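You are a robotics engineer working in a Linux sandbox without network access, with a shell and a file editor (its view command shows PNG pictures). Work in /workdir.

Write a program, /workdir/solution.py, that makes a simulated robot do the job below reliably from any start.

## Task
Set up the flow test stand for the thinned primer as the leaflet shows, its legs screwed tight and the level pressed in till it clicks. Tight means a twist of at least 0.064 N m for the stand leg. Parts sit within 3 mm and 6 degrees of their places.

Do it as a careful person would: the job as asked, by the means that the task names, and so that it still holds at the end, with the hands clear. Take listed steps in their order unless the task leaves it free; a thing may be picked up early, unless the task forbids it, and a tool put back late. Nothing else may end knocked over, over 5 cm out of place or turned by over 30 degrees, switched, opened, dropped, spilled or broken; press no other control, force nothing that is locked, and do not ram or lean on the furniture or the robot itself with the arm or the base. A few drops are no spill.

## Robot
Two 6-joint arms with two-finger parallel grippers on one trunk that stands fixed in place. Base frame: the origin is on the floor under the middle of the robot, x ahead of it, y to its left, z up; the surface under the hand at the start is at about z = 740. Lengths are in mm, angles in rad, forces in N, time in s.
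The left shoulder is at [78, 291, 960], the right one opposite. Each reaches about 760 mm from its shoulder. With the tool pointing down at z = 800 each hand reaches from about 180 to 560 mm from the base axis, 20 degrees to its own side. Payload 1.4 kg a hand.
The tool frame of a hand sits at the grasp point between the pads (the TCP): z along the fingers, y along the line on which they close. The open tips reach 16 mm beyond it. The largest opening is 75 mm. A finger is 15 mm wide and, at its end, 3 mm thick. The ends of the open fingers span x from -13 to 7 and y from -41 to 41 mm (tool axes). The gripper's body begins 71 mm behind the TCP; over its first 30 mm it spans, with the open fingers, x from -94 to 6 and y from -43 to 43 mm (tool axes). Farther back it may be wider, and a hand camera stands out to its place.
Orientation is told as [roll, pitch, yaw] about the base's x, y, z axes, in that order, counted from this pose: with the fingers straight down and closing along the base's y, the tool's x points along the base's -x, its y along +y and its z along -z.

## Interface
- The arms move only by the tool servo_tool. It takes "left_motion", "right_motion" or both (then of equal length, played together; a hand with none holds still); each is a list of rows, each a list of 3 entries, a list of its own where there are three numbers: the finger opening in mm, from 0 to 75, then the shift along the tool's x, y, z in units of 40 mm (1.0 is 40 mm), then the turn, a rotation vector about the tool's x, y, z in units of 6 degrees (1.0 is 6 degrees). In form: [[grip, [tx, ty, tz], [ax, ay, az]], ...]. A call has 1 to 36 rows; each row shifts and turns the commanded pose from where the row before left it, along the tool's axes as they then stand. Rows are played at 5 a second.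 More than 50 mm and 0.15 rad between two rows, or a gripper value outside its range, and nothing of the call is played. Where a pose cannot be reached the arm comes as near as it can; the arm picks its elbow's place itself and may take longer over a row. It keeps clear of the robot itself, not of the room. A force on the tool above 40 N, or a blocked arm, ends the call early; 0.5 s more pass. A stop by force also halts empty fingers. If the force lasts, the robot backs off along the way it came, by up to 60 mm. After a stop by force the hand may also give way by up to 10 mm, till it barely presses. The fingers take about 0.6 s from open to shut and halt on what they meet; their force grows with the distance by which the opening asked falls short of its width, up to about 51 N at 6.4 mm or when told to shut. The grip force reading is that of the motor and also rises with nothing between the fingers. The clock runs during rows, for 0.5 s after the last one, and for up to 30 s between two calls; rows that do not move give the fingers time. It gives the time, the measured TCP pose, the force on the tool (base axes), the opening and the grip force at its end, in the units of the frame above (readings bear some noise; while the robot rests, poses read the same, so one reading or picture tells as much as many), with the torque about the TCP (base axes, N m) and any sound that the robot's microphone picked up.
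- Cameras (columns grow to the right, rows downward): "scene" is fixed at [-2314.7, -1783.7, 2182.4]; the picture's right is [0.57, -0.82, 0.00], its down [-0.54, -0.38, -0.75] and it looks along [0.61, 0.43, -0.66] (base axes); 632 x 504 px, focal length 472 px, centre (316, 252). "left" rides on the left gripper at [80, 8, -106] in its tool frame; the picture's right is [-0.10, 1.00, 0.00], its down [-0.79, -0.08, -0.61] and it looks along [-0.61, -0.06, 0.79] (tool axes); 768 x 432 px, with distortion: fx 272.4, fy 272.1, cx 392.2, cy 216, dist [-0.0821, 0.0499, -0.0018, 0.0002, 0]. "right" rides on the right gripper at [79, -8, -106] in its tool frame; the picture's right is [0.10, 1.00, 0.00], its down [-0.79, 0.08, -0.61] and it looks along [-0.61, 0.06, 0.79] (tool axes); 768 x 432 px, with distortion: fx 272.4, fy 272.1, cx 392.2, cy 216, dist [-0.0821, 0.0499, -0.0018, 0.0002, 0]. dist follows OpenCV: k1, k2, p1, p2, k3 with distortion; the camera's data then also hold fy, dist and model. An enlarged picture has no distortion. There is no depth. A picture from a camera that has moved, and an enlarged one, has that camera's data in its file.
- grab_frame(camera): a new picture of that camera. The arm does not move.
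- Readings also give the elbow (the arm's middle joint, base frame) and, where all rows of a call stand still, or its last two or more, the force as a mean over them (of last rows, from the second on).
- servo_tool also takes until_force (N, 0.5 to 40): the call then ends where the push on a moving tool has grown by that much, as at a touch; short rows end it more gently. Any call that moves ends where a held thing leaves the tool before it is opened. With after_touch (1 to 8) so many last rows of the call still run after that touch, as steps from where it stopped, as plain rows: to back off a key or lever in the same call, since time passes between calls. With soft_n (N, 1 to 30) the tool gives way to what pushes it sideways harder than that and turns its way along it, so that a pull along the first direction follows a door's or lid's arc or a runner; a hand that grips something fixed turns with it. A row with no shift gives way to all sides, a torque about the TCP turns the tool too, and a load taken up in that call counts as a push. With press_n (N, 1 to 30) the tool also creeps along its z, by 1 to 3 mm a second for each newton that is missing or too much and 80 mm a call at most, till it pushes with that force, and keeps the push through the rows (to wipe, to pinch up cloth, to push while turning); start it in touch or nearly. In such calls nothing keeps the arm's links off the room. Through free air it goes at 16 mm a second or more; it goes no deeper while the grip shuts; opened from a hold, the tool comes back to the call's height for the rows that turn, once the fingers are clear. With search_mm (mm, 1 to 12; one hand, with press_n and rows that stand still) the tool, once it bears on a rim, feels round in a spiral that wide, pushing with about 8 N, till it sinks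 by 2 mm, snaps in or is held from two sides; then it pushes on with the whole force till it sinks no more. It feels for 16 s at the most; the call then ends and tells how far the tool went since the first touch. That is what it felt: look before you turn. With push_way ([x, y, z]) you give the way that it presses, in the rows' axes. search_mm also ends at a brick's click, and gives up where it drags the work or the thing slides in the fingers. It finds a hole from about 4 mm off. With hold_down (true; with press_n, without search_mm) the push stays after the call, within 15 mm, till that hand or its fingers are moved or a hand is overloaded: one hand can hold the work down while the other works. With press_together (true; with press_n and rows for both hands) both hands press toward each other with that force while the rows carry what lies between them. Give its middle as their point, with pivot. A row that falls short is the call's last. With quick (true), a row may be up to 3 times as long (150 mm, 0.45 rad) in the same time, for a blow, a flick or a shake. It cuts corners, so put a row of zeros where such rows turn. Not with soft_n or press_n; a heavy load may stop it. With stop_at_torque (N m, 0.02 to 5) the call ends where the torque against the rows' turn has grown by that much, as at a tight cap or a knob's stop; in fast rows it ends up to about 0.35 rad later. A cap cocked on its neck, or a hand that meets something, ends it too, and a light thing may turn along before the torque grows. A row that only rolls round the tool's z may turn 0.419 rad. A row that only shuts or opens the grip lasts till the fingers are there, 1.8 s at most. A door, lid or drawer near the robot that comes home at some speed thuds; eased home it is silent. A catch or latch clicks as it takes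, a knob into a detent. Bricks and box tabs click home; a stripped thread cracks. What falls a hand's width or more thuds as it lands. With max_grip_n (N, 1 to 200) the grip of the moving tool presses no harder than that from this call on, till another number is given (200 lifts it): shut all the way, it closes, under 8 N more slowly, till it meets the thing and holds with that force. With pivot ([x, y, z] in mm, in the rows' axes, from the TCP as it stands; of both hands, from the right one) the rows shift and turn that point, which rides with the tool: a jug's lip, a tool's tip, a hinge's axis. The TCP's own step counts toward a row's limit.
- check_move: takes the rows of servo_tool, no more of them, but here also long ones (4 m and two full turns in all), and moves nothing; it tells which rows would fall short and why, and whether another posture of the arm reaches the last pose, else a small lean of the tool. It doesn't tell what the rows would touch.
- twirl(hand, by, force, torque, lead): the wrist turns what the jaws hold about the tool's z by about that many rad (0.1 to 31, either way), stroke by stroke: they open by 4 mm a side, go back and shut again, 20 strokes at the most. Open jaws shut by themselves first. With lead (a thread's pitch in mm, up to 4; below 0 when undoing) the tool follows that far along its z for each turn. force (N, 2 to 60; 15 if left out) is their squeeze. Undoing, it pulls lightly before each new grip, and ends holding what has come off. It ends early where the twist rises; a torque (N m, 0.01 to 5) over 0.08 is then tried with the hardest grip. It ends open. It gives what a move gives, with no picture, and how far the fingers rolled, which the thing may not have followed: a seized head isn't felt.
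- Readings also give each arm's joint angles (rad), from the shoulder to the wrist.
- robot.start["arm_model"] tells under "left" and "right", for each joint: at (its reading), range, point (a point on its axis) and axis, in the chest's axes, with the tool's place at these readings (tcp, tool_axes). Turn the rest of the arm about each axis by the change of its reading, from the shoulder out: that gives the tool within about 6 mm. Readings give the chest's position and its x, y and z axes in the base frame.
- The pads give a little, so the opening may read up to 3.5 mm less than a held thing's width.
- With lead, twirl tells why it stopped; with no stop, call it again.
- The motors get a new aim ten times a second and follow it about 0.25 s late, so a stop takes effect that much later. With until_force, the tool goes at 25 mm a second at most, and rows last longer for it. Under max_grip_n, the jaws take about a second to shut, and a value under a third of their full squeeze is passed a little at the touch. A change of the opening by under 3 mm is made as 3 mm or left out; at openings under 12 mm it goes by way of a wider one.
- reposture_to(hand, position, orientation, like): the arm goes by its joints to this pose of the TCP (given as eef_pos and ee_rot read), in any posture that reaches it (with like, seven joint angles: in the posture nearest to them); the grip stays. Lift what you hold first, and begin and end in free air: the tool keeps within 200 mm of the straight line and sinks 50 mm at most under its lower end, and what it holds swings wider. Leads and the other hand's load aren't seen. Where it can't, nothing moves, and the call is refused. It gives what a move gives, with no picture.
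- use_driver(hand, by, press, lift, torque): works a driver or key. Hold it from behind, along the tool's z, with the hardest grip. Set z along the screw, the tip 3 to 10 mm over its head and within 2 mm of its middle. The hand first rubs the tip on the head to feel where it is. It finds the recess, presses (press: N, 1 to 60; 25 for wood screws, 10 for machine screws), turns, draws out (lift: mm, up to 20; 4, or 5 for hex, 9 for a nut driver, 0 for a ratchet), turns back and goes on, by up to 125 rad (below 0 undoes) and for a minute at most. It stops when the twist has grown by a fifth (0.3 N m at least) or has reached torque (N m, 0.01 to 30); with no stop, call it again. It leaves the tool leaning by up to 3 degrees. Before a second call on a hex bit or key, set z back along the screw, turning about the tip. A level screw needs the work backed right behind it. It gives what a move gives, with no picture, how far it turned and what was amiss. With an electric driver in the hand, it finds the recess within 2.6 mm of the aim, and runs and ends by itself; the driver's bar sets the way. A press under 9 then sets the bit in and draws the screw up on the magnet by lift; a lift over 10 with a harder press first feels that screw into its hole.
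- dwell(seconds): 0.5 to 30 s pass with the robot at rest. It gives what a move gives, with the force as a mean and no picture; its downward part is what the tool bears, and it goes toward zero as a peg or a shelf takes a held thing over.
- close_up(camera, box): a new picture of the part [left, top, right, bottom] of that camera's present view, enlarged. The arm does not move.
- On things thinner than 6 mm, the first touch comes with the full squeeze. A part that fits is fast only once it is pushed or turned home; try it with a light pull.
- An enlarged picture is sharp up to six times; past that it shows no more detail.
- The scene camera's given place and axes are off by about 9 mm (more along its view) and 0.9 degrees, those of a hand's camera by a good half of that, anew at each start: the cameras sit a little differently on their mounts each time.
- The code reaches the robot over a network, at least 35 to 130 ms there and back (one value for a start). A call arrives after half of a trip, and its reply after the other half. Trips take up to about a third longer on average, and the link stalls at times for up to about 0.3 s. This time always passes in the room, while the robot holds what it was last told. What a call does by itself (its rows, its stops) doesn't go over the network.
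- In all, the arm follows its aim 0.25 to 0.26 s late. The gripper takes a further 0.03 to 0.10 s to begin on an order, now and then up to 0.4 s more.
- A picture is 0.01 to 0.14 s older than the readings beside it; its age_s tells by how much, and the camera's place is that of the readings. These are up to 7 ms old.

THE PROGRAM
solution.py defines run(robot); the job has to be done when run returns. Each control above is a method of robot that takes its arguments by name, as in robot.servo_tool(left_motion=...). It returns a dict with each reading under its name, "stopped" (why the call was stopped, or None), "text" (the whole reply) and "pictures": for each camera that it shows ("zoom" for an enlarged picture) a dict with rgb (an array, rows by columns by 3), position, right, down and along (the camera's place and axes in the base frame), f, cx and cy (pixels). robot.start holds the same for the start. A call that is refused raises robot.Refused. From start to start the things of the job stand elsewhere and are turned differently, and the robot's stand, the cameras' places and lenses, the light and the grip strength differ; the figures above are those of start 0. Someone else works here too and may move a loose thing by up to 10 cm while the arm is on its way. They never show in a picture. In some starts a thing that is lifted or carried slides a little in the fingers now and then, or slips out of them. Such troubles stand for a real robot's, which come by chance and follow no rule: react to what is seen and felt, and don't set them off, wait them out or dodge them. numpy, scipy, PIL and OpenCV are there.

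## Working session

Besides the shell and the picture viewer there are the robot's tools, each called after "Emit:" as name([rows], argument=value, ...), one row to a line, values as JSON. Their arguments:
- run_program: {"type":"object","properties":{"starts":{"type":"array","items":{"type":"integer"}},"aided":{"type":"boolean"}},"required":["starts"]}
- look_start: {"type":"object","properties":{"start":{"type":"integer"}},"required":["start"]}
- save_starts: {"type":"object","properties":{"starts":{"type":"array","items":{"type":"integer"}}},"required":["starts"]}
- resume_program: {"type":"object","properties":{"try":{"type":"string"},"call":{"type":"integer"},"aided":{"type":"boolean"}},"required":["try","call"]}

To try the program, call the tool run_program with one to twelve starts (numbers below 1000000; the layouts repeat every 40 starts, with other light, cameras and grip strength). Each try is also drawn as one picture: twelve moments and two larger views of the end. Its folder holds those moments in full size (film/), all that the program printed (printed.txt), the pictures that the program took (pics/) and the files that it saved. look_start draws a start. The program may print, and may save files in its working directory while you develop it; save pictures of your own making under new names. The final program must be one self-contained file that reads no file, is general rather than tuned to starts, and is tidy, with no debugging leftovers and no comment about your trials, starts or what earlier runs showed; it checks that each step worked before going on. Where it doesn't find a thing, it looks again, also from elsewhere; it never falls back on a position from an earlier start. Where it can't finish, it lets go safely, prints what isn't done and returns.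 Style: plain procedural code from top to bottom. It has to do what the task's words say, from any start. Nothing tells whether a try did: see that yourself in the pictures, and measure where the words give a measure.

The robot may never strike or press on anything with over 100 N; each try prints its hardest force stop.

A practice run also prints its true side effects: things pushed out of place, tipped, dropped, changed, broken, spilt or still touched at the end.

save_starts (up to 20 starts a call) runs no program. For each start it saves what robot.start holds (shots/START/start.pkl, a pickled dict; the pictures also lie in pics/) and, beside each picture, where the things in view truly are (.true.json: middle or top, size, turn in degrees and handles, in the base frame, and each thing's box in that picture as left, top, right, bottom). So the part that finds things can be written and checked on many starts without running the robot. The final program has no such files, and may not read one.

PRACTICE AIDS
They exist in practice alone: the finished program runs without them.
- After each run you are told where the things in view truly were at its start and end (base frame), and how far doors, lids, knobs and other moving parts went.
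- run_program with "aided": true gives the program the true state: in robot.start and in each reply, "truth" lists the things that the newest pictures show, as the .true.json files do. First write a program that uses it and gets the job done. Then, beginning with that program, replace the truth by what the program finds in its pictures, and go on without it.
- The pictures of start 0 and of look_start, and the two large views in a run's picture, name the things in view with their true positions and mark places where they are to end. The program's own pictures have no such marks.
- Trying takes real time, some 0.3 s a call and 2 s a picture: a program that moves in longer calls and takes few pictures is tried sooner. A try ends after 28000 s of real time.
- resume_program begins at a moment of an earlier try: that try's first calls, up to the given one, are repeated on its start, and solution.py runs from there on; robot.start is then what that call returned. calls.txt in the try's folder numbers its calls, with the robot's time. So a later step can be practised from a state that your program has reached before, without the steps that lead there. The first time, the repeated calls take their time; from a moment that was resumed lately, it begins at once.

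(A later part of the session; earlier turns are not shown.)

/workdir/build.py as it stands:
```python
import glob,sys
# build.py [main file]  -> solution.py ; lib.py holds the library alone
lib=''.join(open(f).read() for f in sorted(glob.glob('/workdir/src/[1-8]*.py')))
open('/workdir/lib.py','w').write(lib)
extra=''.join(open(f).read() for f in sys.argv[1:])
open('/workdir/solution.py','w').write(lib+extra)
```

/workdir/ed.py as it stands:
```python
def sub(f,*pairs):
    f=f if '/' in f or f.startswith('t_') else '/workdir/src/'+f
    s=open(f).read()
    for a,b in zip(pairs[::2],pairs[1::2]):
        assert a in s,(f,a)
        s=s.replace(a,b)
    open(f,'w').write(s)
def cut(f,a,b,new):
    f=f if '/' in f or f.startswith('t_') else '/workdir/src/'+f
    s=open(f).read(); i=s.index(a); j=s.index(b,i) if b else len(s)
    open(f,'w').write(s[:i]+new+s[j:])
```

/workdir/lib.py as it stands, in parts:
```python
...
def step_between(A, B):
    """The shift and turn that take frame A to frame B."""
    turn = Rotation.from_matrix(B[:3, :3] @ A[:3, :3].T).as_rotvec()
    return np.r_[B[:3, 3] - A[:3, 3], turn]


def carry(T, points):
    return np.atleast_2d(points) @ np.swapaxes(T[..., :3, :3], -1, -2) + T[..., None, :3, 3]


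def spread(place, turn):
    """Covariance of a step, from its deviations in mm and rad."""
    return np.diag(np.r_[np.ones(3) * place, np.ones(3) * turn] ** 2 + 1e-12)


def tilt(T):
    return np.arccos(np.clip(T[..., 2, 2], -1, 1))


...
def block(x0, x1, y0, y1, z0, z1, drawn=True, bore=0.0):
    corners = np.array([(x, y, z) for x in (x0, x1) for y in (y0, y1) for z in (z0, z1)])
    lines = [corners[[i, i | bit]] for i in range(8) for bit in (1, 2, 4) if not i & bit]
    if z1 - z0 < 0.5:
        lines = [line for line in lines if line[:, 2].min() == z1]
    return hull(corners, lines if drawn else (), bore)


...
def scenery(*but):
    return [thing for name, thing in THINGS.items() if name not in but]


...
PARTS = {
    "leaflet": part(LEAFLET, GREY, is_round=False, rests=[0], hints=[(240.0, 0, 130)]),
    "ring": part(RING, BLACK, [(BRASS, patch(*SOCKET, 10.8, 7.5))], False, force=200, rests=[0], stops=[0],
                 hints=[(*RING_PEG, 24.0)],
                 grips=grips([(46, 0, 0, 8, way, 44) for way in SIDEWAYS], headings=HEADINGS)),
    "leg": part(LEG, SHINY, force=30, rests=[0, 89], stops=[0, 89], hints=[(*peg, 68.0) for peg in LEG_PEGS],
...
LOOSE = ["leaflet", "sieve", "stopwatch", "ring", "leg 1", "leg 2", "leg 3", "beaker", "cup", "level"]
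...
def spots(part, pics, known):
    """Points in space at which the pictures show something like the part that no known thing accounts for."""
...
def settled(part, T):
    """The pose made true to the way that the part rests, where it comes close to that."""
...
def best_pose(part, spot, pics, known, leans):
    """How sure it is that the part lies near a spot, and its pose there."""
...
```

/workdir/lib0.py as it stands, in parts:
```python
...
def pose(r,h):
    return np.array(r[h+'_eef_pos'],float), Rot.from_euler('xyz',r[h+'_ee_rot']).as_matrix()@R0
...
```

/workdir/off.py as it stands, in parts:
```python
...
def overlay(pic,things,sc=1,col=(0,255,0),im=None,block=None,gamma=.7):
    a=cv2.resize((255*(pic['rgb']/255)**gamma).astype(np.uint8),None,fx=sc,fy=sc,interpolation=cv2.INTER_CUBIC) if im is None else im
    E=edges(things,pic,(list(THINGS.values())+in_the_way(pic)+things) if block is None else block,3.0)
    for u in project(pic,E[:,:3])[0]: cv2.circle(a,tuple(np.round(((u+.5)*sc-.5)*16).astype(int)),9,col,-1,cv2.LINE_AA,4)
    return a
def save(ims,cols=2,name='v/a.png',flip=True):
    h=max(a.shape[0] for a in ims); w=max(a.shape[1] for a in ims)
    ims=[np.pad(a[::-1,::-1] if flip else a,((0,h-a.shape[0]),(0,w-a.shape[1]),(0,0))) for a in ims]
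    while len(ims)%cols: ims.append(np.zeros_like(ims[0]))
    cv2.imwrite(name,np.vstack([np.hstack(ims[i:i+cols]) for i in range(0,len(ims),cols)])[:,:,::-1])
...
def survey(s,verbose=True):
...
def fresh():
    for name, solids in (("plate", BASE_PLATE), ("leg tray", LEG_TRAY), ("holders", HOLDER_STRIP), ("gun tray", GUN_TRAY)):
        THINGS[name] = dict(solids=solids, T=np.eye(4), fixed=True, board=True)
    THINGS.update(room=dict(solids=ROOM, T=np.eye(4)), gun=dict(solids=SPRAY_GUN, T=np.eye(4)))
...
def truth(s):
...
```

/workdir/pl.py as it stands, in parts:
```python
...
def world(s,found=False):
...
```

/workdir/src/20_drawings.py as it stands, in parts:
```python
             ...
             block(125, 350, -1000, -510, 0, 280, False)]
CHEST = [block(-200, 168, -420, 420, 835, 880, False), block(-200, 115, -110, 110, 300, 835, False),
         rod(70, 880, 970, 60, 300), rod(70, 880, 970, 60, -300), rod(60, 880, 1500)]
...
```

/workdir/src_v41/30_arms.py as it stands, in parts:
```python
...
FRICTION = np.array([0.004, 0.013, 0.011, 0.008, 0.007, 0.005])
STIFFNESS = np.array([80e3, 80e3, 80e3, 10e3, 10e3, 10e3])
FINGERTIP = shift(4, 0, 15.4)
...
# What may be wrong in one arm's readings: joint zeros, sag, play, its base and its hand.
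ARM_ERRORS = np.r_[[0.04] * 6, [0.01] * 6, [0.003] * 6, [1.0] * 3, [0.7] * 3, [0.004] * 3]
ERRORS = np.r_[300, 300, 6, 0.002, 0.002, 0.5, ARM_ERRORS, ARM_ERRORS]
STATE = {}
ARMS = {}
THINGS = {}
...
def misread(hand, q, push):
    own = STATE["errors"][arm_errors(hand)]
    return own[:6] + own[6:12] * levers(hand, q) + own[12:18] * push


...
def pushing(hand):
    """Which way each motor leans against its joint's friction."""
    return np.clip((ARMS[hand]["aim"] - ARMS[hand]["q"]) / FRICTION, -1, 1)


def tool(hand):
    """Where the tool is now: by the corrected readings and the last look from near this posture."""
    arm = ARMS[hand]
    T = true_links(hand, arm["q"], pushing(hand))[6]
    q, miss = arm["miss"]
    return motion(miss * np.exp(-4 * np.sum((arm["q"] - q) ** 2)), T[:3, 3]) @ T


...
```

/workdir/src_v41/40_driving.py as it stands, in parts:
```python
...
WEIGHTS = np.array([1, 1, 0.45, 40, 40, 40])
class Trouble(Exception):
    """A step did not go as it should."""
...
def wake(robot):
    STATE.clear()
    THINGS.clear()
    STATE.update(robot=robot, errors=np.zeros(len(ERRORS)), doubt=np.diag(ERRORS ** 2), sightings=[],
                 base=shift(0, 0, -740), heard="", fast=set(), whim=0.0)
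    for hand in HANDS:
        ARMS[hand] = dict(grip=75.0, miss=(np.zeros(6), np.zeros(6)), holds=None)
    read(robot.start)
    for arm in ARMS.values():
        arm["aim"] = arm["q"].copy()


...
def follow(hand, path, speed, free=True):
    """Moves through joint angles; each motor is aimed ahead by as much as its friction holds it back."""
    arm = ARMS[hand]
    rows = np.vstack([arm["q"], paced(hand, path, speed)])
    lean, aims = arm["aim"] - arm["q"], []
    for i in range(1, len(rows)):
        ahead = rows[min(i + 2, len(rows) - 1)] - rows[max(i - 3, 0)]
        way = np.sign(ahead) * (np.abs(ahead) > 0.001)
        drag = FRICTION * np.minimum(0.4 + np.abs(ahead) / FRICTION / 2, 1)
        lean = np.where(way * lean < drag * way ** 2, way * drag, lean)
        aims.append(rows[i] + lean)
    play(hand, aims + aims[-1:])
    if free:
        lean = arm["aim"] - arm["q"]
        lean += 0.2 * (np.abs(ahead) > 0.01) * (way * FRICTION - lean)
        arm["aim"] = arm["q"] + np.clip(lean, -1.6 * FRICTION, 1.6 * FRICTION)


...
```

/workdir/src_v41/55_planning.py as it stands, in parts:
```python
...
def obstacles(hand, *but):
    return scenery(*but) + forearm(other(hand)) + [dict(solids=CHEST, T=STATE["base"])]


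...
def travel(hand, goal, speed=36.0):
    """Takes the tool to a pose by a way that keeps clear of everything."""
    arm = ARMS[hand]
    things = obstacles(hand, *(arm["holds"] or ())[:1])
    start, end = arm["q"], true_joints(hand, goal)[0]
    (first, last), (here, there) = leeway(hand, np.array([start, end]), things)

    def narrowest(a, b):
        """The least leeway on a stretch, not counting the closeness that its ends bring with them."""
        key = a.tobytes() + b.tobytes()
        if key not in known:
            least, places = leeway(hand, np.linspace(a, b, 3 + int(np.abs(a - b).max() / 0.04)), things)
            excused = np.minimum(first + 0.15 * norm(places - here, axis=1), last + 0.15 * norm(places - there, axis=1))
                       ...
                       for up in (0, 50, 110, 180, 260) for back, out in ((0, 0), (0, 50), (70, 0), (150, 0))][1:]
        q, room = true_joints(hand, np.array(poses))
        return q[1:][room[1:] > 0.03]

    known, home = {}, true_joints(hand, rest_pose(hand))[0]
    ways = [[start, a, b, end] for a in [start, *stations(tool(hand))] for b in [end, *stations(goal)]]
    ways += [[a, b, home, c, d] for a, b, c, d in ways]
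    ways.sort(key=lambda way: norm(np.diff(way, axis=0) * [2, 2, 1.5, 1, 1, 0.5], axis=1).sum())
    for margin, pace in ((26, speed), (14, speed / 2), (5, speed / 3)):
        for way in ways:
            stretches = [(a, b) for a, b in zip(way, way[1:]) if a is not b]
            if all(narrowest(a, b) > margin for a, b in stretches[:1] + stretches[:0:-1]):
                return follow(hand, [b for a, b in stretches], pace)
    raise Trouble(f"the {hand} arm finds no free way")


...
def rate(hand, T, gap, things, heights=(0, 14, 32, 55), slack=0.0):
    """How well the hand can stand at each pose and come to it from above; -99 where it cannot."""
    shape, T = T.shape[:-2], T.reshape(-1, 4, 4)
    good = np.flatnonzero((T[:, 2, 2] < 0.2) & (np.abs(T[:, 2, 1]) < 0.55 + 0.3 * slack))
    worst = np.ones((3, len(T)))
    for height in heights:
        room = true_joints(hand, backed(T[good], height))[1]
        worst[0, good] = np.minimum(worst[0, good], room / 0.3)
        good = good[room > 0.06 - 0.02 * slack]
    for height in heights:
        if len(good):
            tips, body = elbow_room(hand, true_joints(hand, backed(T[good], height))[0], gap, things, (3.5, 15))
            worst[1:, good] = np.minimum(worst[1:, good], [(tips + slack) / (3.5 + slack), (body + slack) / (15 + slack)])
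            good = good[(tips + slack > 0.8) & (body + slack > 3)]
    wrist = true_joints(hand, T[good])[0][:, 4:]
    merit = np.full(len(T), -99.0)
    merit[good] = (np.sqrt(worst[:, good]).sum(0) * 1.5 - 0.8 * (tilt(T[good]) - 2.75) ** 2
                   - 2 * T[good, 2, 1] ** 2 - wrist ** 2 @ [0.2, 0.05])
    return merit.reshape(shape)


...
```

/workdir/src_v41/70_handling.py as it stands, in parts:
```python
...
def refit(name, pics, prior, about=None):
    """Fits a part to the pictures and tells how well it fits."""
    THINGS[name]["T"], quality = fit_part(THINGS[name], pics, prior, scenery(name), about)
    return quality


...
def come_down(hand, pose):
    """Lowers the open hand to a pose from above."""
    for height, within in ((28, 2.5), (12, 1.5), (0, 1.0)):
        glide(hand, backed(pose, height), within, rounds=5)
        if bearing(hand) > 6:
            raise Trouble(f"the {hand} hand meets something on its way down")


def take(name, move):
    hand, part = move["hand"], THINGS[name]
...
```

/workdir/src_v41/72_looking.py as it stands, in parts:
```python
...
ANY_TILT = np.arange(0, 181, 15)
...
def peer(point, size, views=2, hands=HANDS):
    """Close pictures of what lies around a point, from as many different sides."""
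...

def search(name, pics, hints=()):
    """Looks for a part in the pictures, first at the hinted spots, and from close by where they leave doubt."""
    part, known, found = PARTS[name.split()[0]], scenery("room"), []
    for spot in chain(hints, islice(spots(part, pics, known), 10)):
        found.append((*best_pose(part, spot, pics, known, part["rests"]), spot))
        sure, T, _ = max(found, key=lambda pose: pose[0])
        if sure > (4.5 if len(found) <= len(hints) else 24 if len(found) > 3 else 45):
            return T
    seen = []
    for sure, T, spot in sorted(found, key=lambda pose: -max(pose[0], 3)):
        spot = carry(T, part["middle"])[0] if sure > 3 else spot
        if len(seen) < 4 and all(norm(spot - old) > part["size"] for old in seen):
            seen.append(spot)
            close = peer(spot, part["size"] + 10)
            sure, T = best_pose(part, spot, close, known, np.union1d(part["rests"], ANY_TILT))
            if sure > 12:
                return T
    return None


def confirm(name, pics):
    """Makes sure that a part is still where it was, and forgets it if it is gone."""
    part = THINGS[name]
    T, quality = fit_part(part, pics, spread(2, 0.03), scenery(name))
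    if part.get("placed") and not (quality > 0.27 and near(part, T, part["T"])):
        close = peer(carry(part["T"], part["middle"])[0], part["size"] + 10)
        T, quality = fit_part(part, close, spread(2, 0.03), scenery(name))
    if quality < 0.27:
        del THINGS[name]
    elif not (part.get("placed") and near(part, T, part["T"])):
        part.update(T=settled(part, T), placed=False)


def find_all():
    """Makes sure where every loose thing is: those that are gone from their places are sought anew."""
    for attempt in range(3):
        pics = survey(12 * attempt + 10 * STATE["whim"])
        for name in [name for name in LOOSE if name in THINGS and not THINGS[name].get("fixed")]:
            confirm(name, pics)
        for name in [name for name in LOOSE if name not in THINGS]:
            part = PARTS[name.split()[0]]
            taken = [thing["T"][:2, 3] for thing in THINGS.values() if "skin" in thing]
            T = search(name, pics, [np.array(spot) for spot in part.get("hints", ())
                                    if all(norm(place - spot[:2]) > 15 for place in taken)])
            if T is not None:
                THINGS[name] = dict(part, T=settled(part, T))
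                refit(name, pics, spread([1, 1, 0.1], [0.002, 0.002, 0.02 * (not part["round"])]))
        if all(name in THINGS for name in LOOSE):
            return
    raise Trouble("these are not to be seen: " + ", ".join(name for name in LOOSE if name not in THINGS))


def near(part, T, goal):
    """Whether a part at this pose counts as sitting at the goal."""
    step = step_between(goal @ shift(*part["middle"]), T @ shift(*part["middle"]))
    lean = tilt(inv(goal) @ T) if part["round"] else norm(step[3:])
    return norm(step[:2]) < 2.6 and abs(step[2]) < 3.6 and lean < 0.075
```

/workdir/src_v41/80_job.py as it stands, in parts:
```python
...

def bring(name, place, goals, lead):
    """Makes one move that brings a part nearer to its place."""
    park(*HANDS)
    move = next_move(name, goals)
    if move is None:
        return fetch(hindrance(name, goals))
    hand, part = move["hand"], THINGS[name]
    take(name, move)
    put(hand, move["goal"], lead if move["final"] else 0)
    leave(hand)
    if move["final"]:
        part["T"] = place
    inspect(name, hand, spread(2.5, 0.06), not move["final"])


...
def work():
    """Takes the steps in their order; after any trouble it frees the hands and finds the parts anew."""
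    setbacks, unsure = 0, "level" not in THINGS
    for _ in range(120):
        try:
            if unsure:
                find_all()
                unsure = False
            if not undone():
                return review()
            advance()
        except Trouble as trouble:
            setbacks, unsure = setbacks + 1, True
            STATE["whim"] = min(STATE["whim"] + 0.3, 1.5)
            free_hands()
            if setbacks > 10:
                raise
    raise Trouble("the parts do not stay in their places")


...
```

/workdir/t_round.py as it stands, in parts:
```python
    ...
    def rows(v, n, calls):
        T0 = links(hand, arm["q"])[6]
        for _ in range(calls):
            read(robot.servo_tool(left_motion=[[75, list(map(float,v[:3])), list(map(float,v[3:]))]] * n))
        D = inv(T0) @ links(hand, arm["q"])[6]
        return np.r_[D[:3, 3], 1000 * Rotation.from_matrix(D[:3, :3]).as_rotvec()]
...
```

```bash
cd /workdir; cat off.py; cat t_common.py; cat pl.py; cat ed.py; cat lg; cat tr.sh; ls runs/041_start0/*.pkl | head -50
```

```text
import sys,pickle,time,glob,json,os
import lib; from lib import *
np.set_printoptions(precision=2,suppress=True,linewidth=220)
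def load(s):
    d=pickle.load(open(glob.glob('runs/01[01]_start%d/log.pkl'%s)[0],'rb')); return d
class R: pass
def begin(d):
    R.start=d['start']; wake(R)
def at(l):
    read(l['reply'])
    for h in HANDS: ARMS[h]['aim']=l['aims'][h]
    return develop(l['hand'],l['shot'])
def overlay(pic,things,sc=1,col=(0,255,0),im=None,block=None,gamma=.7):
    a=cv2.resize((255*(pic['rgb']/255)**gamma).astype(np.uint8),None,fx=sc,fy=sc,interpolation=cv2.INTER_CUBIC) if im is None else im
    E=edges(things,pic,(list(THINGS.values())+in_the_way(pic)+things) if block is None else block,3.0)
    for u in project(pic,E[:,:3])[0]: cv2.circle(a,tuple(np.round(((u+.5)*sc-.5)*16).astype(int)),9,col,-1,cv2.LINE_AA,4)
    return a
def save(ims,cols=2,name='v/a.png',flip=True):
    h=max(a.shape[0] for a in ims); w=max(a.shape[1] for a in ims)
    ims=[np.pad(a[::-1,::-1] if flip else a,((0,h-a.shape[0]),(0,w-a.shape[1]),(0,0))) for a in ims]
    while len(ims)%cols: ims.append(np.zeros_like(ims[0]))
    cv2.imwrite(name,np.vstack([np.hstack(ims[i:i+cols]) for i in range(0,len(ims),cols)])[:,:,::-1])
STARTS=list(range(20))+[44,48,54,57]
def survey(s,verbose=True):
    d=load(s); begin(d); L=d['log']; t=time.time(); out=[]
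    for l in L[:2]:
        p=at(l); l0=ARMS[l['hand']]['lens'].copy(); out.append(find_lens(l['hand'],[p]))
    pics=[at(l) for l in L[2:4]]; ok=find_bench(pics); b0=inv(STATE['base'])[:3,3]; pics=[]
    for i,l in enumerate(L[2:]):
        p=at(l); out.append(locate([p],*((5,40) if i<2 else (3,8)))); pics.append(p)
    if verbose: print(s,ok,np.array(out),b0,inv(STATE['base'])[:3,3],np.degrees(step_between(np.eye(4),STATE['base'])[3:]),'faint %.2f'%pics[0]['faint'],'%.1fs'%(time.time()-t))
    return pics
def fresh():
    for name, solids in (("plate", BASE_PLATE), ("leg tray", LEG_TRAY), ("holders", HOLDER_STRIP), ("gun tray", GUN_TRAY)):
        THINGS[name] = dict(solids=solids, T=np.eye(4), fixed=True, board=True)
    THINGS.update(room=dict(solids=ROOM, T=np.eye(4)), gun=dict(solids=SPRAY_GUN, T=np.eye(4)))
def restore(s):
    pics,st,ar,th=pickle.load(open('/tmp/sv%d.pkl'%s,'rb')); STATE.clear(); STATE.update(st); ARMS.update(ar); THINGS.clear(); THINGS.update(th); fresh(); return pics
def truth(s):
    out={}; legs=set()
    for f in glob.glob('shots/%d/pics/*.true.json'%(s%40)):
        for t in json.load(open(f))['things']:
            if t['name']=='stand leg': legs.add(tuple(t['centre']))
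            else: out[t['name']]=t
    o=np.array(out['cup ring']['centre'])-[10,190,23]
    for t in out.values(): t['at']=np.array(t['centre'])-o
    out['origin']=o
    return out
if __name__=='__main__':
    for s in STARTS:
        pics=survey(s); pickle.dump((pics,{k:v for k,v in STATE.items() if k!='robot'},ARMS,THINGS),open('/tmp/sv%d.pkl'%s,'wb'))

def load_cp(path):
    st,ar,th=pickle.load(open('runs/'+path,'rb')); STATE.clear(); STATE.update(shunned=[],fast=set()); STATE.update(st); ARMS.update(ar); THINGS.clear(); THINGS.update(th)
    for n,t in THINGS.items():
        if n.split()[0] in PARTS and 'skin' in t: t.update(PARTS[n.split()[0]])
def set_q(h,T):
    ARMS[h]['q']=true_joints(h,T)[0]; ARMS[h]['aim']=ARMS[h]['q'].copy(); ARMS[h]['miss']=(np.zeros(6),np.zeros(6))
def load_survey(path):
    pics,Ts,lens=pickle.load(open('runs/'+path,'rb'))
    THINGS.clear(); fresh(); STATE.setdefault('whim',0)
    for n,(T,fixed,placed) in Ts.items():
        if n.split()[0] in PARTS and n!='leg tray': THINGS[n]=dict(PARTS[n.split()[0]],T=T,fixed=fixed,placed=placed)
    for h in HANDS: ARMS[h]=dict(lens=lens[h])
    for pic in pics: pic['tones']=cv2.GaussianBlur(np.sqrt(pic["rgb"].astype(np.float32) + 4), (0, 0), 0.8)
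    return pics


import pickle, time, os
np.set_printoptions(precision=2, suppress=True, linewidth=200)
DEPTH, CALLS, SHOWN, TW = [0], [0], [0], []
def note(*a):
    with open("log.txt", "a") as f:
        f.write(" " * DEPTH[0] + " ".join(" ".join(("%.2f" % x if isinstance(x, (float, np.floating)) else str(x)).split()) for x in a) + "\n")
def when(): return "c%d t%d" % (CALLS[0], STATE["reply"]["time"])
def deg(step): return step * [1, 1, 1, 57.3, 57.3, 57.3]
def desc(T):
    h = np.arctan2(-T[0, 1], T[1, 1]); M = spin(2, -h) @ T
    return "p%d h%d" % (np.degrees(np.arctan2(M[0, 2], -M[2, 2])), np.degrees(h))
def where(T): return "(%.1f %.1f %.1f t%.0f h%.0f)" % (*T[:3, 3], np.degrees(tilt(T)), np.degrees(np.arctan2(T[1, 0], T[0, 0])))
def overlay(pic,things,col=(0,255,0),im=None,gamma=.7):
    a=(255*(pic['rgb']/255)**gamma).astype(np.uint8) if im is None else im
    E=edges(things,pic,list(THINGS.values())+in_the_way(pic),5.0)
    for u in project(pic,E[:,:3])[0]: cv2.circle(a,tuple(np.round(u*16).astype(int)),9,col,-1,cv2.LINE_AA,4)
    return a
def show(pics, tag=""):
    for pic in pics:
        a = np.ascontiguousarray(overlay(pic, list(THINGS.values()))[::-1, ::-1, ::-1])
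        cv2.putText(a, "%d %s" % (SHOWN[0], tag), (5, 20), 0, .6, (0, 0, 255), 2)
        cv2.imwrite("o%03d.jpg" % SHOWN[0], a)
        pickle.dump((tag, {k: v for k, v in pic.items() if isinstance(k, str) and k not in ("tones", "plain")}, {n: t["T"].copy() for n, t in THINGS.items()}, ARMS[pic["hand"]]["lens"]), open("shown%03d.pkl" % SHOWN[0], "wb"))
        SHOWN[0] += 1
def checkpoint(tag=""):
    slim = {n: {k: v for k, v in t.items() if k not in ("grips",)} for n, t in THINGS.items()}
    pickle.dump((dict({k: v for k, v in STATE.items() if k not in ("robot", "reply")}, calls=CALLS[0]), ARMS, slim), open("cp_%d.pkl" % CALLS[0], "wb"))
    note("== checkpoint", tag, when())
def resume(robot, path):
    wake(robot)
    st, ar, th = pickle.load(open("/workdir/runs/" + path, "rb"))
    CALLS[0] = st.get("calls", 0)
    STATE.update(st); ARMS.update(ar); THINGS.update(th)
    for n, t in THINGS.items():
        if n.split()[0] in PARTS and "skin" in t: t.update(PARTS[n.split()[0]])
    read(robot.start)
def feel(hand):
    r = STATE["reply"]
    return "F %s M %s lean %s gap %.1f %.0fN" % (np.array(r[hand + "_contact_force"]), np.array(r[hand + "_moment"]), ((ARMS[hand]["aim"] - ARMS[hand]["q"]) * 1000).round(), ARMS[hand]["gap"], r[hand + "_grip_force"])
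class Counted:
    def __init__(self, robot): self.robot = robot; self.start = robot.start; self.Refused = robot.Refused
    def __getattr__(self, name):
        def call(**k):
            CALLS[0] += 1
            r = getattr(self.robot, name)(**k)
            if "heard:" in r.get("text", ""): note("SOUND", r["text"].partition("heard:")[2][:60], r.get("heard"), "c%d" % CALLS[0])
            return r
        return call
_wake = wake
def wake(robot):
    CALLS[0] = SHOWN[0] = DEPTH[0] = 0
    _wake(Counted(robot))
def trace(fname, before=None, after=None):
    inner = globals().get(fname)
    if inner is None: return
    def outer(*a, **k):
        kept = before(*a, **k) if before else None
        DEPTH[0] += 1
        try:
            r = inner(*a, **k)
        except Trouble as why:
            DEPTH[0] -= 1
            if not getattr(why, "told", 0): note("TROUBLE in", fname, why, when(), np.array(TW) if TW else ""); why.told = 1
            raise
        DEPTH[0] -= 1
        if after: after(r, kept, *a, **k)
        return r
    globals()[fname] = outer
def _inspect_after(pics, T0, name, *a, **k):
    T = THINGS[name]["T"]
    note("inspect", name, np.array(QUAL[-2:]), where(T), "moved", deg(step_between(T0, T)).round(1), "pic", SHOWN[0])
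    show(pics[:1], name)
QUAL = []
def _refit_after(r, k, name, pics, *a, **kw):
    QUAL.append(r)
    if r < 0.27:
        note("poor fit", name, r, where(THINGS[name]["T"]), "pic", SHOWN[0]); show(pics[:1], "poor " + name)
trace("refit", None, _refit_after)
trace("inspect", lambda name, *a, **k: THINGS[name]["T"].copy(), _inspect_after)
trace("set_grip", None, lambda r, k, hand, gap, force=None: force and DEPTH[0] and THINGS.get("level", {}).get("placed") and note("grip", force, feel(hand), when()))
def _bear_after(r, k, hand, force):
    note("bear", force, (tool(hand) @ FINGERTIP)[:3, 3], feel(hand), when())
trace("bear_down", None, _bear_after)
trace("touch_down", None, lambda r, k, hand, pose: note("touch", hand, desc(pose), (tool(hand) @ FINGERTIP)[:3, 3], feel(hand), when()))
def _held_after(r, g0, hand, pics, *a):
    name, g = ARMS[hand]["holds"]
    note("held", name, r, "moved", deg(step_between(g0, g)).round(1), where(THINGS[name]["T"]), "pic", SHOWN[0])
    show(pics[:1], "held " + name)
trace("refit_held", lambda hand, *a: ARMS[hand]["holds"][1], _held_after)
trace("take", lambda name, move: note("take", name, move["hand"], move["width"], desc(THINGS[name]["T"] @ move["grip"]), "grip at", move["grip"][:3, 3].round(), "final" if move.get("final") else "VIA", when()), lambda r, k, name, move: note(" took", feel(move["hand"])))
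trace("facing", None, lambda r, k, hand, goal: note("put", where(r), desc(r @ inv(ARMS[hand]["holds"][1])), when()))
trace("sink", lambda hand, goal, *a: CALLS[0], lambda r, c, hand, goal, *a: note("sink", r, "in", CALLS[0] - c, deg(step_between(goal, tool(hand) @ ARMS[hand]["holds"][1])).round(1), feel(hand)))
trace("twist", None, lambda r, k, *a: TW.append(r))
trace("screw_tight", lambda *a: TW.clear(), lambda *a: (note("twists", np.array(TW), when()), TW.clear()))
trace("tuck", None, lambda r, k, hand, goal: note("tuck", deg(step_between(goal, tool(hand) @ ARMS[hand]["holds"][1])).round(1), feel(hand)))
trace("back_out", lambda hand: tool(hand), lambda r, T, hand: note("back_out", hand, deg(step_between(T, tool(hand))).round(), leeway(hand, ARMS[hand]["q"][None], obstacles(hand))[0]))
trace("confirm", None, lambda r, k, name, pics: name in THINGS or note("gone:", name))
def _survey_after(pics, k, *a):
    SURVEY[:] = pics
    if "level" in THINGS or "ring" in THINGS:
        pickle.dump(([{k: v for k, v in pic.items() if isinstance(k, str) and k not in ("tones", "plain")} for pic in pics], {n: (t["T"].copy(), t.get("fixed"), t.get("placed")) for n, t in THINGS.items()}, {h: ARMS[h]["lens"] for h in HANDS}), open("survey_%d.pkl" % CALLS[0], "wb"))
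SURVEY = []
trace("survey", None, _survey_after)
trace("search", lambda *a: time.process_time(), lambda T, t, name, *a: note("search", name, None if T is None else where(T), "%.0fs" % (time.process_time() - t)))
trace("peer", lambda p, *a: note("peer", p.round(), when()), lambda pics, *a: show(pics, "peer"))
trace("find_all", lambda: note("find_all", when()), lambda *a: (show(SURVEY[:2], "survey"), note("placed:", [n for n, t in THINGS.items() if t.get("placed")]), checkpoint("found")))
trace("advance", None, lambda *a: checkpoint(undone()[0][0] if undone() else "end"))
for _f in ("fetch", "free_hands", "review", "find_bearings", "lay_down", "press_level"):
    trace(_f, lambda *a, _f=_f: note(_f, *a, when()))
for _f in ("travel", "put", "leave", "bring"):
    trace(_f)

from off import *
def world(s,found=False):
    pics=restore(s); t=truth(s); STATE['whim']=0
    for h in HANDS:
        ARMS[h]['q']=true_joints(h,rest_pose(h))[0]; ARMS[h]['aim']=ARMS[h]['q'].copy(); ARMS[h]['holds']=None
    for n,k,h in (('stopwatch','stopwatch',9),('beaker','catch beaker',30),('cup','flow cup',33),('sieve','paint sieve',14),('level','bubble level',10.5)):
        if k in t:
            a=t[k]; THINGS[n]=dict(PARTS[n],T=shift(*a['at'])@spin(2,np.radians(a['yaw']+90))@spin(1,np.radians(a['tilt']))@shift(0,0,-h))
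    THINGS['ring']=dict(PARTS['ring'],T=shift(10,190,18))
    for i in range(3): THINGS['leg %d'%(i+1)]=dict(PARTS['leg'],T=shift(-150,140+50*i,6))
    if found:
        for n,T in pickle.load(open('/tmp/found%d.pkl'%s,'rb')).items(): THINGS[n]=dict(PARTS[n.split()[0]],T=T)
        for n in LOOSE[1:]: THINGS[n]['T']=settled(THINGS[n],THINGS[n]['T'])
    return pics
def desc(T):
    h = np.arctan2(-T[0, 1], T[1, 1]); M = spin(2, -h) @ T
    return "p%d h%d" % (np.degrees(np.arctan2(M[0, 2], -M[2, 2])), np.degrees(h))
def sim_fetch(n,out):
    t=time.time(); p=any_grip(n); h=p['hand']; P=THINGS[n]; T=P['T']@p['grip']
    ARMS[h].update(holds=(n,inv(p['grip'])),gap=p['width'],q=true_joints(h,backed(T,55))[0]); ARMS[h]['aim']=ARMS[h]['q']
    G=[]; lib.put=lambda hand,g,l: G.append(g); lay_down(h)
    out.append('FETCH %s %s%d %s roll %d -> %d,%d,%d t%d %.0fs'%(n,h[0],p['width'],desc(T),np.degrees(np.arcsin(T[2,1])),*G[0][:3,3],np.degrees(tilt(G[0])),time.time()-t))
    P['T']=settled(P,G[0]); ARMS[h].update(holds=None,q=true_joints(h,rest_pose(h))[0]); ARMS[h]['aim']=ARMS[h]['q']
def plan_all(names=None):
    out=[]
    try:
      for n in cut_off(): sim_fetch(n,out)
      for n,place,goals,lead in STEPS:
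        for k in range(5):
            if names and n not in names: break
            t=time.time(); p=next_move(n,goals); m=n
            if p is None: sim_fetch(hindrance(n,goals),out); continue
            out.append('%s %s%d %s%s'%(m,p['hand'][0],p['width'],desc(THINGS[m]['T']@p['grip']),' > '+desc(p['goal']@p['grip']).split()[0]*int(tilt(THINGS[m]['T'])>.3) if p['final'] else ' VIA %d,%d t%d'%(*p['goal'][:2,3],np.degrees(tilt(p['goal']))))+(' %.0fs'%(time.time()-t) if time.time()-t>5 else ''))
            THINGS[m]['T']=p['goal']
            if p['final']: break
        THINGS[n].update(T=place,placed=True)
    except Trouble as e: out.append('FAIL %s'%e)
    return [o.replace(' > ',' ') for o in out]
if __name__=='__main__':
  for s in map(int,sys.argv[1:]):
    world(s,True); print(s,' | '.join(plan_all()),flush=True)
def sub(f,*pairs):
    f=f if '/' in f or f.startswith('t_') else '/workdir/src/'+f
    s=open(f).read()
    for a,b in zip(pairs[::2],pairs[1::2]):
        assert a in s,(f,a)
        s=s.replace(a,b)
    open(f,'w').write(s)
def cut(f,a,b,new):
    f=f if '/' in f or f.startswith('t_') else '/workdir/src/'+f
    s=open(f).read(); i=s.index(a); j=s.index(b,i) if b else len(s)
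    open(f,'w').write(s[:i]+new+s[j:])
#!/bin/bash
# lg [run prefix] : the log of a run
d=$(ls -d /workdir/runs/$1* | tail -1); echo $d; cut -c1-${W:-200} $d/log.txt
#!/bin/bash
# troubles of all tries of a run
for d in $(ls -d /workdir/runs/$1* | sort -V); do echo "## $(basename $d)"; grep -E "TROUBLE|SOUND${2:+|$2}" $d/log.txt | sed 's/^ *//' | cut -c1-${W:-150}; done
runs/041_start0/cp_30.pkl
runs/041_start0/shown000.pkl
runs/041_start0/shown001.pkl
runs/041_start0/shown002.pkl
runs/041_start0/shown003.pkl
runs/041_start0/shown004.pkl
runs/041_start0/shown005.pkl
runs/041_start0/shown006.pkl
runs/041_start0/shown007.pkl
runs/041_start0/shown008.pkl
runs/041_start0/shown009.pkl
runs/041_start0/shown010.pkl
runs/041_start0/shown011.pkl
runs/041_start0/shown012.pkl
runs/041_start0/shown013.pkl
runs/041_start0/shown014.pkl
runs/041_start0/shown015.pkl
runs/041_start0/shown016.pkl
runs/041_start0/shown017.pkl
runs/041_start0/shown018.pkl
runs/041_start0/shown019.pkl
runs/041_start0/shown020.pkl
runs/041_start0/shown021.pkl
runs/041_start0/shown022.pkl
runs/041_start0/shown023.pkl
runs/041_start0/shown024.pkl
runs/041_start0/shown025.pkl
runs/041_start0/shown026.pkl
runs/041_start0/shown027.pkl
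runs/041_start0/shown028.pkl
runs/041_start0/shown029.pkl
runs/041_start0/shown030.pkl
runs/041_start0/shown031.pkl
runs/041_start0/shown032.pkl
runs/041_start0/shown033.pkl
runs/041_start0/shown034.pkl
runs/041_start0/shown035.pkl
runs/041_start0/shown036.pkl
runs/041_start0/shown037.pkl
runs/041_start0/shown038.pkl
runs/041_start0/shown039.pkl
runs/041_start0/shown040.pkl
runs/041_start0/shown041.pkl
runs/041_start0/shown042.pkl
runs/041_start0/shown043.pkl
runs/041_start0/shown044.pkl
runs/041_start0/shown045.pkl
runs/041_start0/shown046.pkl
runs/041_start0/shown047.pkl
runs/041_start0/shown048.pkl
```

```bash
cd /workdir; python3 build.py; ls runs/041_start0/survey*; W=170 ./lg 041_start0 | head -60; cat sp.py | head -40
```

```text
runs/041_start0/survey_1028.pkl
runs/041_start0/survey_1086.pkl
runs/041_start0/survey_1145.pkl
runs/041_start0/survey_1204.pkl
runs/041_start0/survey_1262.pkl
runs/041_start0/survey_129.pkl
runs/041_start0/survey_1323.pkl
runs/041_start0/survey_1382.pkl
runs/041_start0/survey_1440.pkl
runs/041_start0/survey_1501.pkl
runs/041_start0/survey_1558.pkl
runs/041_start0/survey_1617.pkl
runs/041_start0/survey_1676.pkl
runs/041_start0/survey_1737.pkl
runs/041_start0/survey_1795.pkl
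runs/041_start0/survey_188.pkl
runs/041_start0/survey_249.pkl
runs/041_start0/survey_310.pkl
runs/041_start0/survey_369.pkl
runs/041_start0/survey_429.pkl
runs/041_start0/survey_488.pkl
runs/041_start0/survey_547.pkl
runs/041_start0/survey_607.pkl
runs/041_start0/survey_668.pkl
runs/041_start0/survey_68.pkl
runs/041_start0/survey_729.pkl
runs/041_start0/survey_789.pkl
runs/041_start0/survey_850.pkl
runs/041_start0/survey_906.pkl
runs/041_start0/survey_967.pkl
/workdir/runs/041_start0
find_bearings c0 t0
find_all c8 t7
 search leaflet (235.1 94.8 -0.6 t3 h-8) 1s
 search sieve (-73.8 -291.9 4.2 t12 h-105) 1s
 search stopwatch (-111.5 -47.2 0.3 t1 h158) 2s
 search ring (9.7 189.9 17.6 t0 h0) 1s
 search leg 1 (-150.0 140.2 5.9 t0 h0) 1s
 search leg 2 (-150.3 190.3 6.1 t0 h0) 0s
 search leg 3 (-150.2 240.0 6.6 t0 h-0) 0s
 search beaker (-112.8 369.9 3.1 t0 h-0) 4s
 search cup (40.2 -170.8 -0.0 t0 h-0) 2s
 search level (-209.6 -85.8 0.9 t1 h0) 2s
placed: []
== checkpoint found c30 t32
  take leg 1 left 18 p29 h-29 grip at [ -4. 3. 108.] final c32 t57
   inspect leg 1 [0.67 0.65] (-149.6 139.7 5.9 t0 h-0) moved [ 0.4 -0.4 -0. -0.1 -0.1 -0. ] pic 2
  took F [ 0.3 -0.5 -1.4] M [-0.01 0.04 -0.02] lean [ -2. -12. -10. 7. 5. 1.] gap 17.1 30N
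   put (54.0 0.0 15.0 t0 h0) p29 h-30 c45 t77
   TROUBLE in travel the left arm was stopped: stopped in row 12 (left hand): the held thing left the tool; the commanded pose is now the measured one c46 t80 
free_hands c46 t80
find_all c46 t80
 gone: leg 1
  peer [142. 85. 11.] c68 t107
  peer [-150. 140. 68.] c78 t133
  peer [146. 156. 12.] c88 t152
  peer [134. 0. 12.] c97 t166
 search leg 1 None 18s
  peer [142. 87. 12.] c129 t215
  peer [-150. 140. 68.] c139 t240
  peer [146. 156. 12.] c149 t259
  peer [134. 12. 12.] c158 t274
 search leg 1 None 18s
  peer [-150. 140. 68.] c188 t321
  peer [134. 72. 12.] c199 t350
  peer [146. 144. 12.] c208 t364
  peer [122. -24. 12.] c217 t379
 search leg 1 None 18s
TROUBLE in find_all these are not to be seen: leg 1 c227 t398 
free_hands c227 t398
find_all c227 t398
  peer [178. 219. 8.] c249 t428
  peer [143. 86. 11.] c259 t455
  peer [-150. 140. 68.] c268 t470
  peer [134. 12. 12.] c278 t488
 search leg 1 None 19s
  peer [143. 86. 10.] c310 t539
  peer [-150. 140. 68.] c320 t566
  peer [146. 156. 12.] c330 t585
  peer [134. 12. 12.] c339 t599
 search leg 1 None 19s
  peer [-150. 140. 68.] c369 t648
  peer [134. 60. 12.] c380 t677
  peer [158. 180. 12.] c389 t691
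  peer [122. -36. 12.] c398 t706
 search leg 1 None 17s
TROUBLE in find_all these are not to be seen: leg 1 c407 t720 
free_hands c407 t720
find_all c407 t720
  peer [178. 218. 9.] c429 t753
from pl import *
def fake_peer(spot,size): print('   peer',spot.round()); return []
lib.peer=fake_peer
_bp=lib.best_pose
def bp(*a):
    r=_bp(*a); S.append('%.0f'%r[0]); return r
lib.best_pose=bp
_s=lib.search
def se(n,*a):
    S.clear(); t=time.time(); T=_s(n,*a); P=PARTS[n.split()[0]]
    cs=[carry(W[k]['T'],P['middle'])[0] for k in W if k[:3]==n[:3] and 'skin' in W[k] and n!='leaflet'] or [np.zeros(3)]
    if T is not None: T2=settled(P,T); q=carry(T2,P['middle'])[0]; c=min(cs,key=lambda c:norm(c-q))
    out.append('%s %s %s'%(n,','.join(S),'NONE' if T is None else ('' if norm(q-c)<1.8 else str((q-c).round()))+(' t%.0f'%np.degrees(tilt(T2)) if tilt(T2)>.01 else '')))
    return T
lib.search=se; S=[]
for s in map(int,sys.argv[1:]):
    pics=world(s); W=dict(THINGS); out=[]; STATE['whim']=0; t=time.time()
    for n in list(THINGS):
        if 'skin' in THINGS[n]: THINGS.pop(n)
    calls=[]
    def sv(a):
        if calls: raise Trouble('again')
        calls.append(1); return pics
    lib.survey=sv
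    try: find_all()
    except Trouble as e: pass
    print(s,'%.0fs'%(time.time()-t),' | '.join(out))
    pickle.dump({n:t['T'] for n,t in THINGS.items() if 'skin' in t},open('/tmp/found%d.pkl'%s,'wb'))
```

```bash
cd /workdir; cat > tmp_a.py <<'EOF'
from ed import *
sub('30_arms.py',
'''STIFFNESS = np.array(''','''BACKLASH = np.array([0.003, 0.0007, 0.0004, 0.0003, 0.0018, 0.0007])
STIFFNESS = np.array(''',
'''[0.003] * 6, [1.0] * 3''','''[0.0012] * 6, [1.0] * 3''',
'''own[12:18] * push''','''(own[12:18] - BACKLASH) * push''')
sub('40_driving.py',
'''each motor is aimed ahead by as much as its friction holds it back."""''','''each motor is aimed ahead by as much as friction and backlash hold it back."""''',
'''aims.append(rows[i] + lean)''','''aims.append(rows[i] + lean + BACKLASH * (np.clip(lean / FRICTION, -1, 1) - pushing(hand)))''',
'''heard="", fast=set(), whim=0.0)''','''heard="", fast=set(), met=set(), whim=0.0, errand=[], shunned=[])''')
sub('55_planning.py',
'''    things = obstacles(hand, *(arm["holds"] or ())[:1])
''','''    STATE["errand"] = [(hand, goal)]
    things = obstacles(hand, *(arm["holds"] or ())[:1])
''',
'''(5, speed / 3)):''','''(5, speed / 3), (1, speed / 4)):''',
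'''    return merit.reshape(shape)
''','''    for _, pose in filter(lambda errand: errand[0] == hand, STATE["shunned"]):
        unlike = np.sum((T - pose)[:, :2, 3] ** 2, 1) / 70 ** 2 + np.sum((T - pose)[:, :3, :3] ** 2, (1, 2)) / 0.4
        merit -= 1.2 * np.exp(-unlike)
    return merit.reshape(shape)
''')
sub('20_drawings.py','block(-200, 168,','block(-200, 164,')
sub('70_handling.py',
'''            raise Trouble(f"the {hand} hand meets something on its way down")
''','''            raise Trouble(f"the {hand} hand meets something on its way down")
    if norm(WEIGHTS * step_between(tool(hand), pose)) > 4.5:
        raise Trouble(f"the {hand} hand does not get to its place")
''')
cut('72_looking.py','def search(','def confirm(','''def search(name, pics, seen):
    """Looks for a part in the pictures, and from close by where they leave doubt, unless that spot has been seen."""
    part, known, found = PARTS[name.split()[0]], scenery("room"), []
    taken = [thing["T"][:2, 3] for thing in THINGS.values() if "skin" in thing]
    hints = [np.array(spot) for spot in part.get("hints", ()) if all(norm(place - spot[:2]) > 15 for place in taken)]
    for spot in chain(hints, islice(spots(part, pics, known), 30)):
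        found.append((*best_pose(part, spot, pics, known, part["rests"]), spot))
        sure, T, _ = max(found, key=lambda pose: pose[0])
        if sure > (4.5 if len(found) <= len(hints) and name not in STATE["met"] else 24 if len(found) > 3 else 45):
            return T
    limit = len(seen) + 4
    for sure, T, spot in sorted(found, key=lambda pose: -max(pose[0], 3)):
        spot = carry(T, part["middle"])[0] if sure > 3 else spot
        if len(seen) < limit and (sure > 12 or all(norm(spot - old) > part["size"] for old in seen)):
            seen.append(spot)
            close = peer(spot, part["size"] + 10)
            sure, T = best_pose(part, spot, close, known, np.union1d(part["rests"], ANY_TILT))
            if sure > 12:
                return T
    return None


''')
cut('72_looking.py','def find_all(','def near(','''def find_all():
    """Makes sure where every loose thing is: those that are gone from their places are sought anew."""
    seen = {name: [] for name in LOOSE}
    for attempt in range(4):
        pics = survey(10 * attempt + 10 * STATE["whim"])
        for name in [name for name in LOOSE if name in THINGS and not THINGS[name].get("fixed")]:
            confirm(name, pics)
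        for name in [name for name in LOOSE if name not in THINGS]:
            part, T = PARTS[name.split()[0]], search(name, pics, seen[name])
            if T is not None:
                THINGS[name] = dict(part, T=settled(part, T))
                refit(name, pics, spread([1, 1, 0.1], [0.002, 0.002, 0.02 * (not part["round"])]))
                STATE["met"].add(name)
        if all(name in THINGS for name in LOOSE):
            return
    raise Trouble("these are not to be seen: " + ", ".join(name for name in LOOSE if name not in THINGS))


''')
sub('72_looking.py','norm(step[:2]) < 2.6','norm(step[:2]) < 4.5')
sub('80_job.py',
'''        bring(name, place, goals, lead)
    if name not in''','''        bring(name, place, goals, lead)
    STATE["shunned"].clear()
    if name not in''',
'''            setbacks, unsure = setbacks + 1, True
''','''            setbacks, unsure = setbacks + (4 if unsure else 1), True
            STATE["shunned"] += STATE["errand"]
''',
'if setbacks > 10:','if setbacks > 14:')
sub('./off.py','STATE.update(shunned=[],fast=set())','STATE.update(shunned=[],fast=set(),met=set(),errand=[])',
"STATE.clear(); STATE.update(st); ARMS.update(ar); THINGS.clear(); THINGS.update(th); fresh()","STATE.clear(); STATE.update(shunned=[],fast=set(),met=set(),errand=[]); STATE.update(st); ARMS.update(ar); THINGS.clear(); THINGS.update(th); fresh()",
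"STATE.setdefault('whim',0)","STATE.setdefault('whim',0); STATE.update(shunned=[],met=set(LOOSE))")
EOF
python3 tmp_a.py && python3 build.py && ls /tmp/sv*.pkl /tmp/found*.pkl | wc -l; (time python3 pl.py 0 1 2 3 4 5 6 7 8 9 > /tmp/pl_a.txt 2>&1 &) ; time python3 pl.py 11 17 19 10 12 13 14 15 16 18 > /tmp/pl_b.txt 2>&1; cat /tmp/pl_a.txt /tmp/pl_b.txt
```

```text
48
0 leg 1 l18 p30 h-30  | leg 2 l18 p29 h-15  | leg 3 l18 p20 h-14  | stopwatch r60 p9 h67  | beaker l2 p30 h15  | ring l44 p19 h-15  | level l22 p20 h-75  | cup r58 p29 h29  | sieve r58 p21 h-48 
1 leg 1 l18 p40 h-14  | leg 2 l18 p30 h-14  | leg 3 l18 p20 h0  | stopwatch l44 p50 h-24  | beaker l2 p30 h-30  | ring l44 p29 h-14  | level l22 p19 h-59  | cup r58 p40 h15  | sieve r58 p29 h62 
2 FETCH level r22 p19 h-29 roll 0 -> -109,-149,0 t0 1s | leg 1 r18 p50 h45  | leg 2 l18 p49 h-14  | leg 3 l18 p40 h-14  | stopwatch r60 p0 h34  | beaker l2 p49 h-29  | ring l44 p40 h-14  | level l22 p40 h-44  | cup r58 p50 h0  | sieve r58 p50 h29 
3 leg 1 l18 p30 h-14  | leg 2 l18 p20 h0  | leg 3 l18 p19 h0  | stopwatch l60 p29 h-56 VIA -190,30 t0 5s | stopwatch r60 p40 h59  | beaker l2 p30 h15  | ring l44 p20 h-14  | level l22 p20 h-45  | cup l58 p30 h0  | sieve l58 p29 h-45 
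4 FETCH level r22 p9 h30 roll 0 -> -179,-350,11 t90 0s | leg 1 l18 p49 h-29  | leg 2 l18 p39 h-14  | leg 3 l18 p30 h-14  | stopwatch r44 p30 h14  | beaker r2 p50 h60  | ring l44 p39 h-14  | level r22 p-10 h0 VIA -184,-19 t90 | level r22 p-9 h119 p80 | cup l58 p39 h-45  | sieve l58 p49 h-29 
5 leg 1 l18 p29 h-29  | leg 2 l18 p20 h-15  | leg 3 l18 p19 h0  | stopwatch r44 p9 h97  | beaker l52 p9 h-75  | ring l44 p20 h-15  | level r22 p30 h29  | cup l58 p19 h-15  | sieve r58 p30 h0 
6 leg 1 l18 p19 h-15  | leg 2 l18 p20 h0  | leg 3 l18 p19 h14  | stopwatch r44 p9 h83  | beaker l52 p0 h-90  | ring l44 p20 h0  | level l22 p9 h-30  | cup l58 p39 h-74  | sieve r58 p39 h15 
7 leg 1 l18 p39 h-29  | leg 2 r18 p40 h60  | leg 3 l18 p29 h-15  | stopwatch r44 p10 h-4  | beaker l2 p30 h-45  | ring l44 p30 h-14  | level l22 p30 h-59  | cup r58 p29 h-15  | sieve r58 p31 h-48 
8 leg 1 l18 p29 h-15  | leg 2 l18 p19 h0  | leg 3 l18 p19 h14  | stopwatch r60 p19 h-3  | beaker l2 p29 h-44  | ring l44 p20 h0  | level l22 p19 h-45  | cup r58 p-12 h-99 p70 | sieve r58 p49 h0 
11 leg 1 l18 p20 h15  | leg 2 l18 p19 h-30  | leg 3 l18 p20 h-15  | stopwatch r60 p0 h86 VIA -150,-50 t0 6s | stopwatch l60 p0 h0  | beaker l52 p0 h-59  | ring l44 p20 h-15  | level l22 p9 h-90  | cup r58 p29 h59  | sieve l58 p20 h-75 
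17 FETCH cup r58 p46 h-12 roll 21 -> -173,398,21 t82 0s | leg 1 l18 p49 h-30  | leg 2 l18 p39 h-15  | leg 3 l18 p29 h-14  | stopwatch r60 p-9 h96  | beaker l2 p50 h-45  | ring l44 p39 h-14  | level r22 p40 h74  | cup l58 p-42 h-117 p40 | sieve r58 p49 h30 
19 FAIL no hand can get at the level
10 leg 1 l18 p20 h-14  | leg 2 l18 p19 h0  | leg 3 l18 p20 h14  | stopwatch l60 p0 h32  | beaker l52 p10 h-14  | ring l44 p19 h-15  | level r22 p40 h30  | cup r58 p39 h0  | sieve r58 p39 h-14 
12 leg 1 l18 p39 h-29  | leg 2 r18 p39 h59  | leg 3 l18 p30 h-14  | stopwatch r60 p39 h-13  | beaker l2 p29 h-45  | ring l44 p30 h-15  | level r22 p29 h-15  | cup r58 p40 h15  | sieve r58 p31 h52 
13 leg 1 l18 p40 h-15  | leg 2 l18 p29 h-15  | leg 3 l18 p19 h0  | stopwatch r44 p20 h38  | beaker l2 p30 h15  | ring l44 p29 h-15  | level r22 p50 h29  | cup l58 p30 h-44  | sieve r58 p40 h0 
14 leg 1 l18 p29 h-14  | leg 2 l18 p20 h-14  | leg 3 l18 p20 h0  | stopwatch r60 p0 h82  | beaker l52 p10 h-45  | ring l44 p20 h-14  | level l22 p-27 h89 VIA -154,-41 t110 | level r22 p-30 h-59 p80 | cup r58 p-2 h-89 p80 | sieve r58 p39 h-14 
15 leg 1 r18 p39 h60  | leg 2 r18 p39 h59  | leg 3 l18 p30 h-15  | stopwatch r44 p9 h62  | beaker r2 p29 h44  | ring l44 p30 h0  | level r22 p39 h29  | cup r58 p29 h30  | sieve r58 p40 h-15 
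16 leg 1 l18 p39 h0  | leg 2 l18 p30 h14  | leg 3 l18 p30 h15  | stopwatch r44 p40 h92  | beaker l2 p29 h-15  | ring l44 p29 h0  | level l22 p30 h-45  | cup l58 p18 h-75 p50 | sieve r58 p19 h14 VIA -190,-90 t0 6s | sieve l58 p40 h-30 
18 leg 1 l18 p19 h0  | leg 2 l18 p19 h14  | leg 3 l18 p19 h14  | stopwatch l44 p0 h-136  | beaker l52 p0 h-15  | ring l44 p20 h0  | level l22 p10 h60  | cup r58 p36 h-1 p70 | sieve l58 p40 h-44 
real	1m52.841s
user	1m51.338s
sys	0m0.546s
```

```bash
cd /workdir; cat /tmp/pl_a.txt | tail -1; cat > /tmp/q19.py <<'EOF'
import sys; sys.path.insert(0,'/workdir')
from pl import *
pics=world(19,True)
for n in LOOSE: print(n, THINGS[n]['T'][:3,3], np.degrees(tilt(THINGS[n]['T'])))
t=truth(19); print({k:(v['at'],v.get('tilt')) for k,v in t.items() if k!='origin'}); print(t['origin'])
save([overlay(p,list(THINGS.values())) for p in pics[6:10]])
EOF
python3 /tmp/q19.py
```

```text
9 leg 1 l18 p19 h0  | leg 2 l18 p20 h0  | leg 3 l18 p20 h15  | stopwatch r60 p20 h-84  | beaker l52 p0 h-59  | ring l44 p20 h-15  | level l22 p-20 h-120  | cup r58 p49 h29  | sieve l58 p19 h-45 
leaflet [271.96 -82.44   0.03] 0.08292478125688177
sieve [  51.31 -348.11    0.  ] 8.537736462515939e-07
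stopwatch [-169.55 -356.99    0.  ] 1.4787793334710982e-06
ring [  9.78 190.05  17.45] 0.0
leg 1 [-150.02  140.08    5.9 ] 0.0
leg 2 [-150.22  190.11    5.9 ] 8.537736462515939e-07
leg 3 [-150.28  240.15    5.9 ] 1.2074182697257333e-06
beaker [-150.67   14.44    0.  ] 0.0
cup [-178.07  -94.95    0.  ] 8.537736462515939e-07
level [123.63 -27.48   0.  ] 0.0
{'catch beaker': (array([-151.,   13.,   30.]), 0), 'cup ring': (array([ 10., 190.,  23.]), 0), 'flow cup': (array([-178.,  -95.,   33.]), 0), 'paint sieve': (array([  51., -348.,   14.]), 0), 'stopwatch': (array([-171., -357.,    9.]), 0), 'bubble level': (array([123., -27.,  10.]), 0), 'nozzle seal': (array([-155., -460.,   17.]), 0), 'air cap': (array([ -80., -455.,   27.]), 0), 'valve stem': (array([-155., -530.,   33.]), 0)}
[580.  50. 740.]
```

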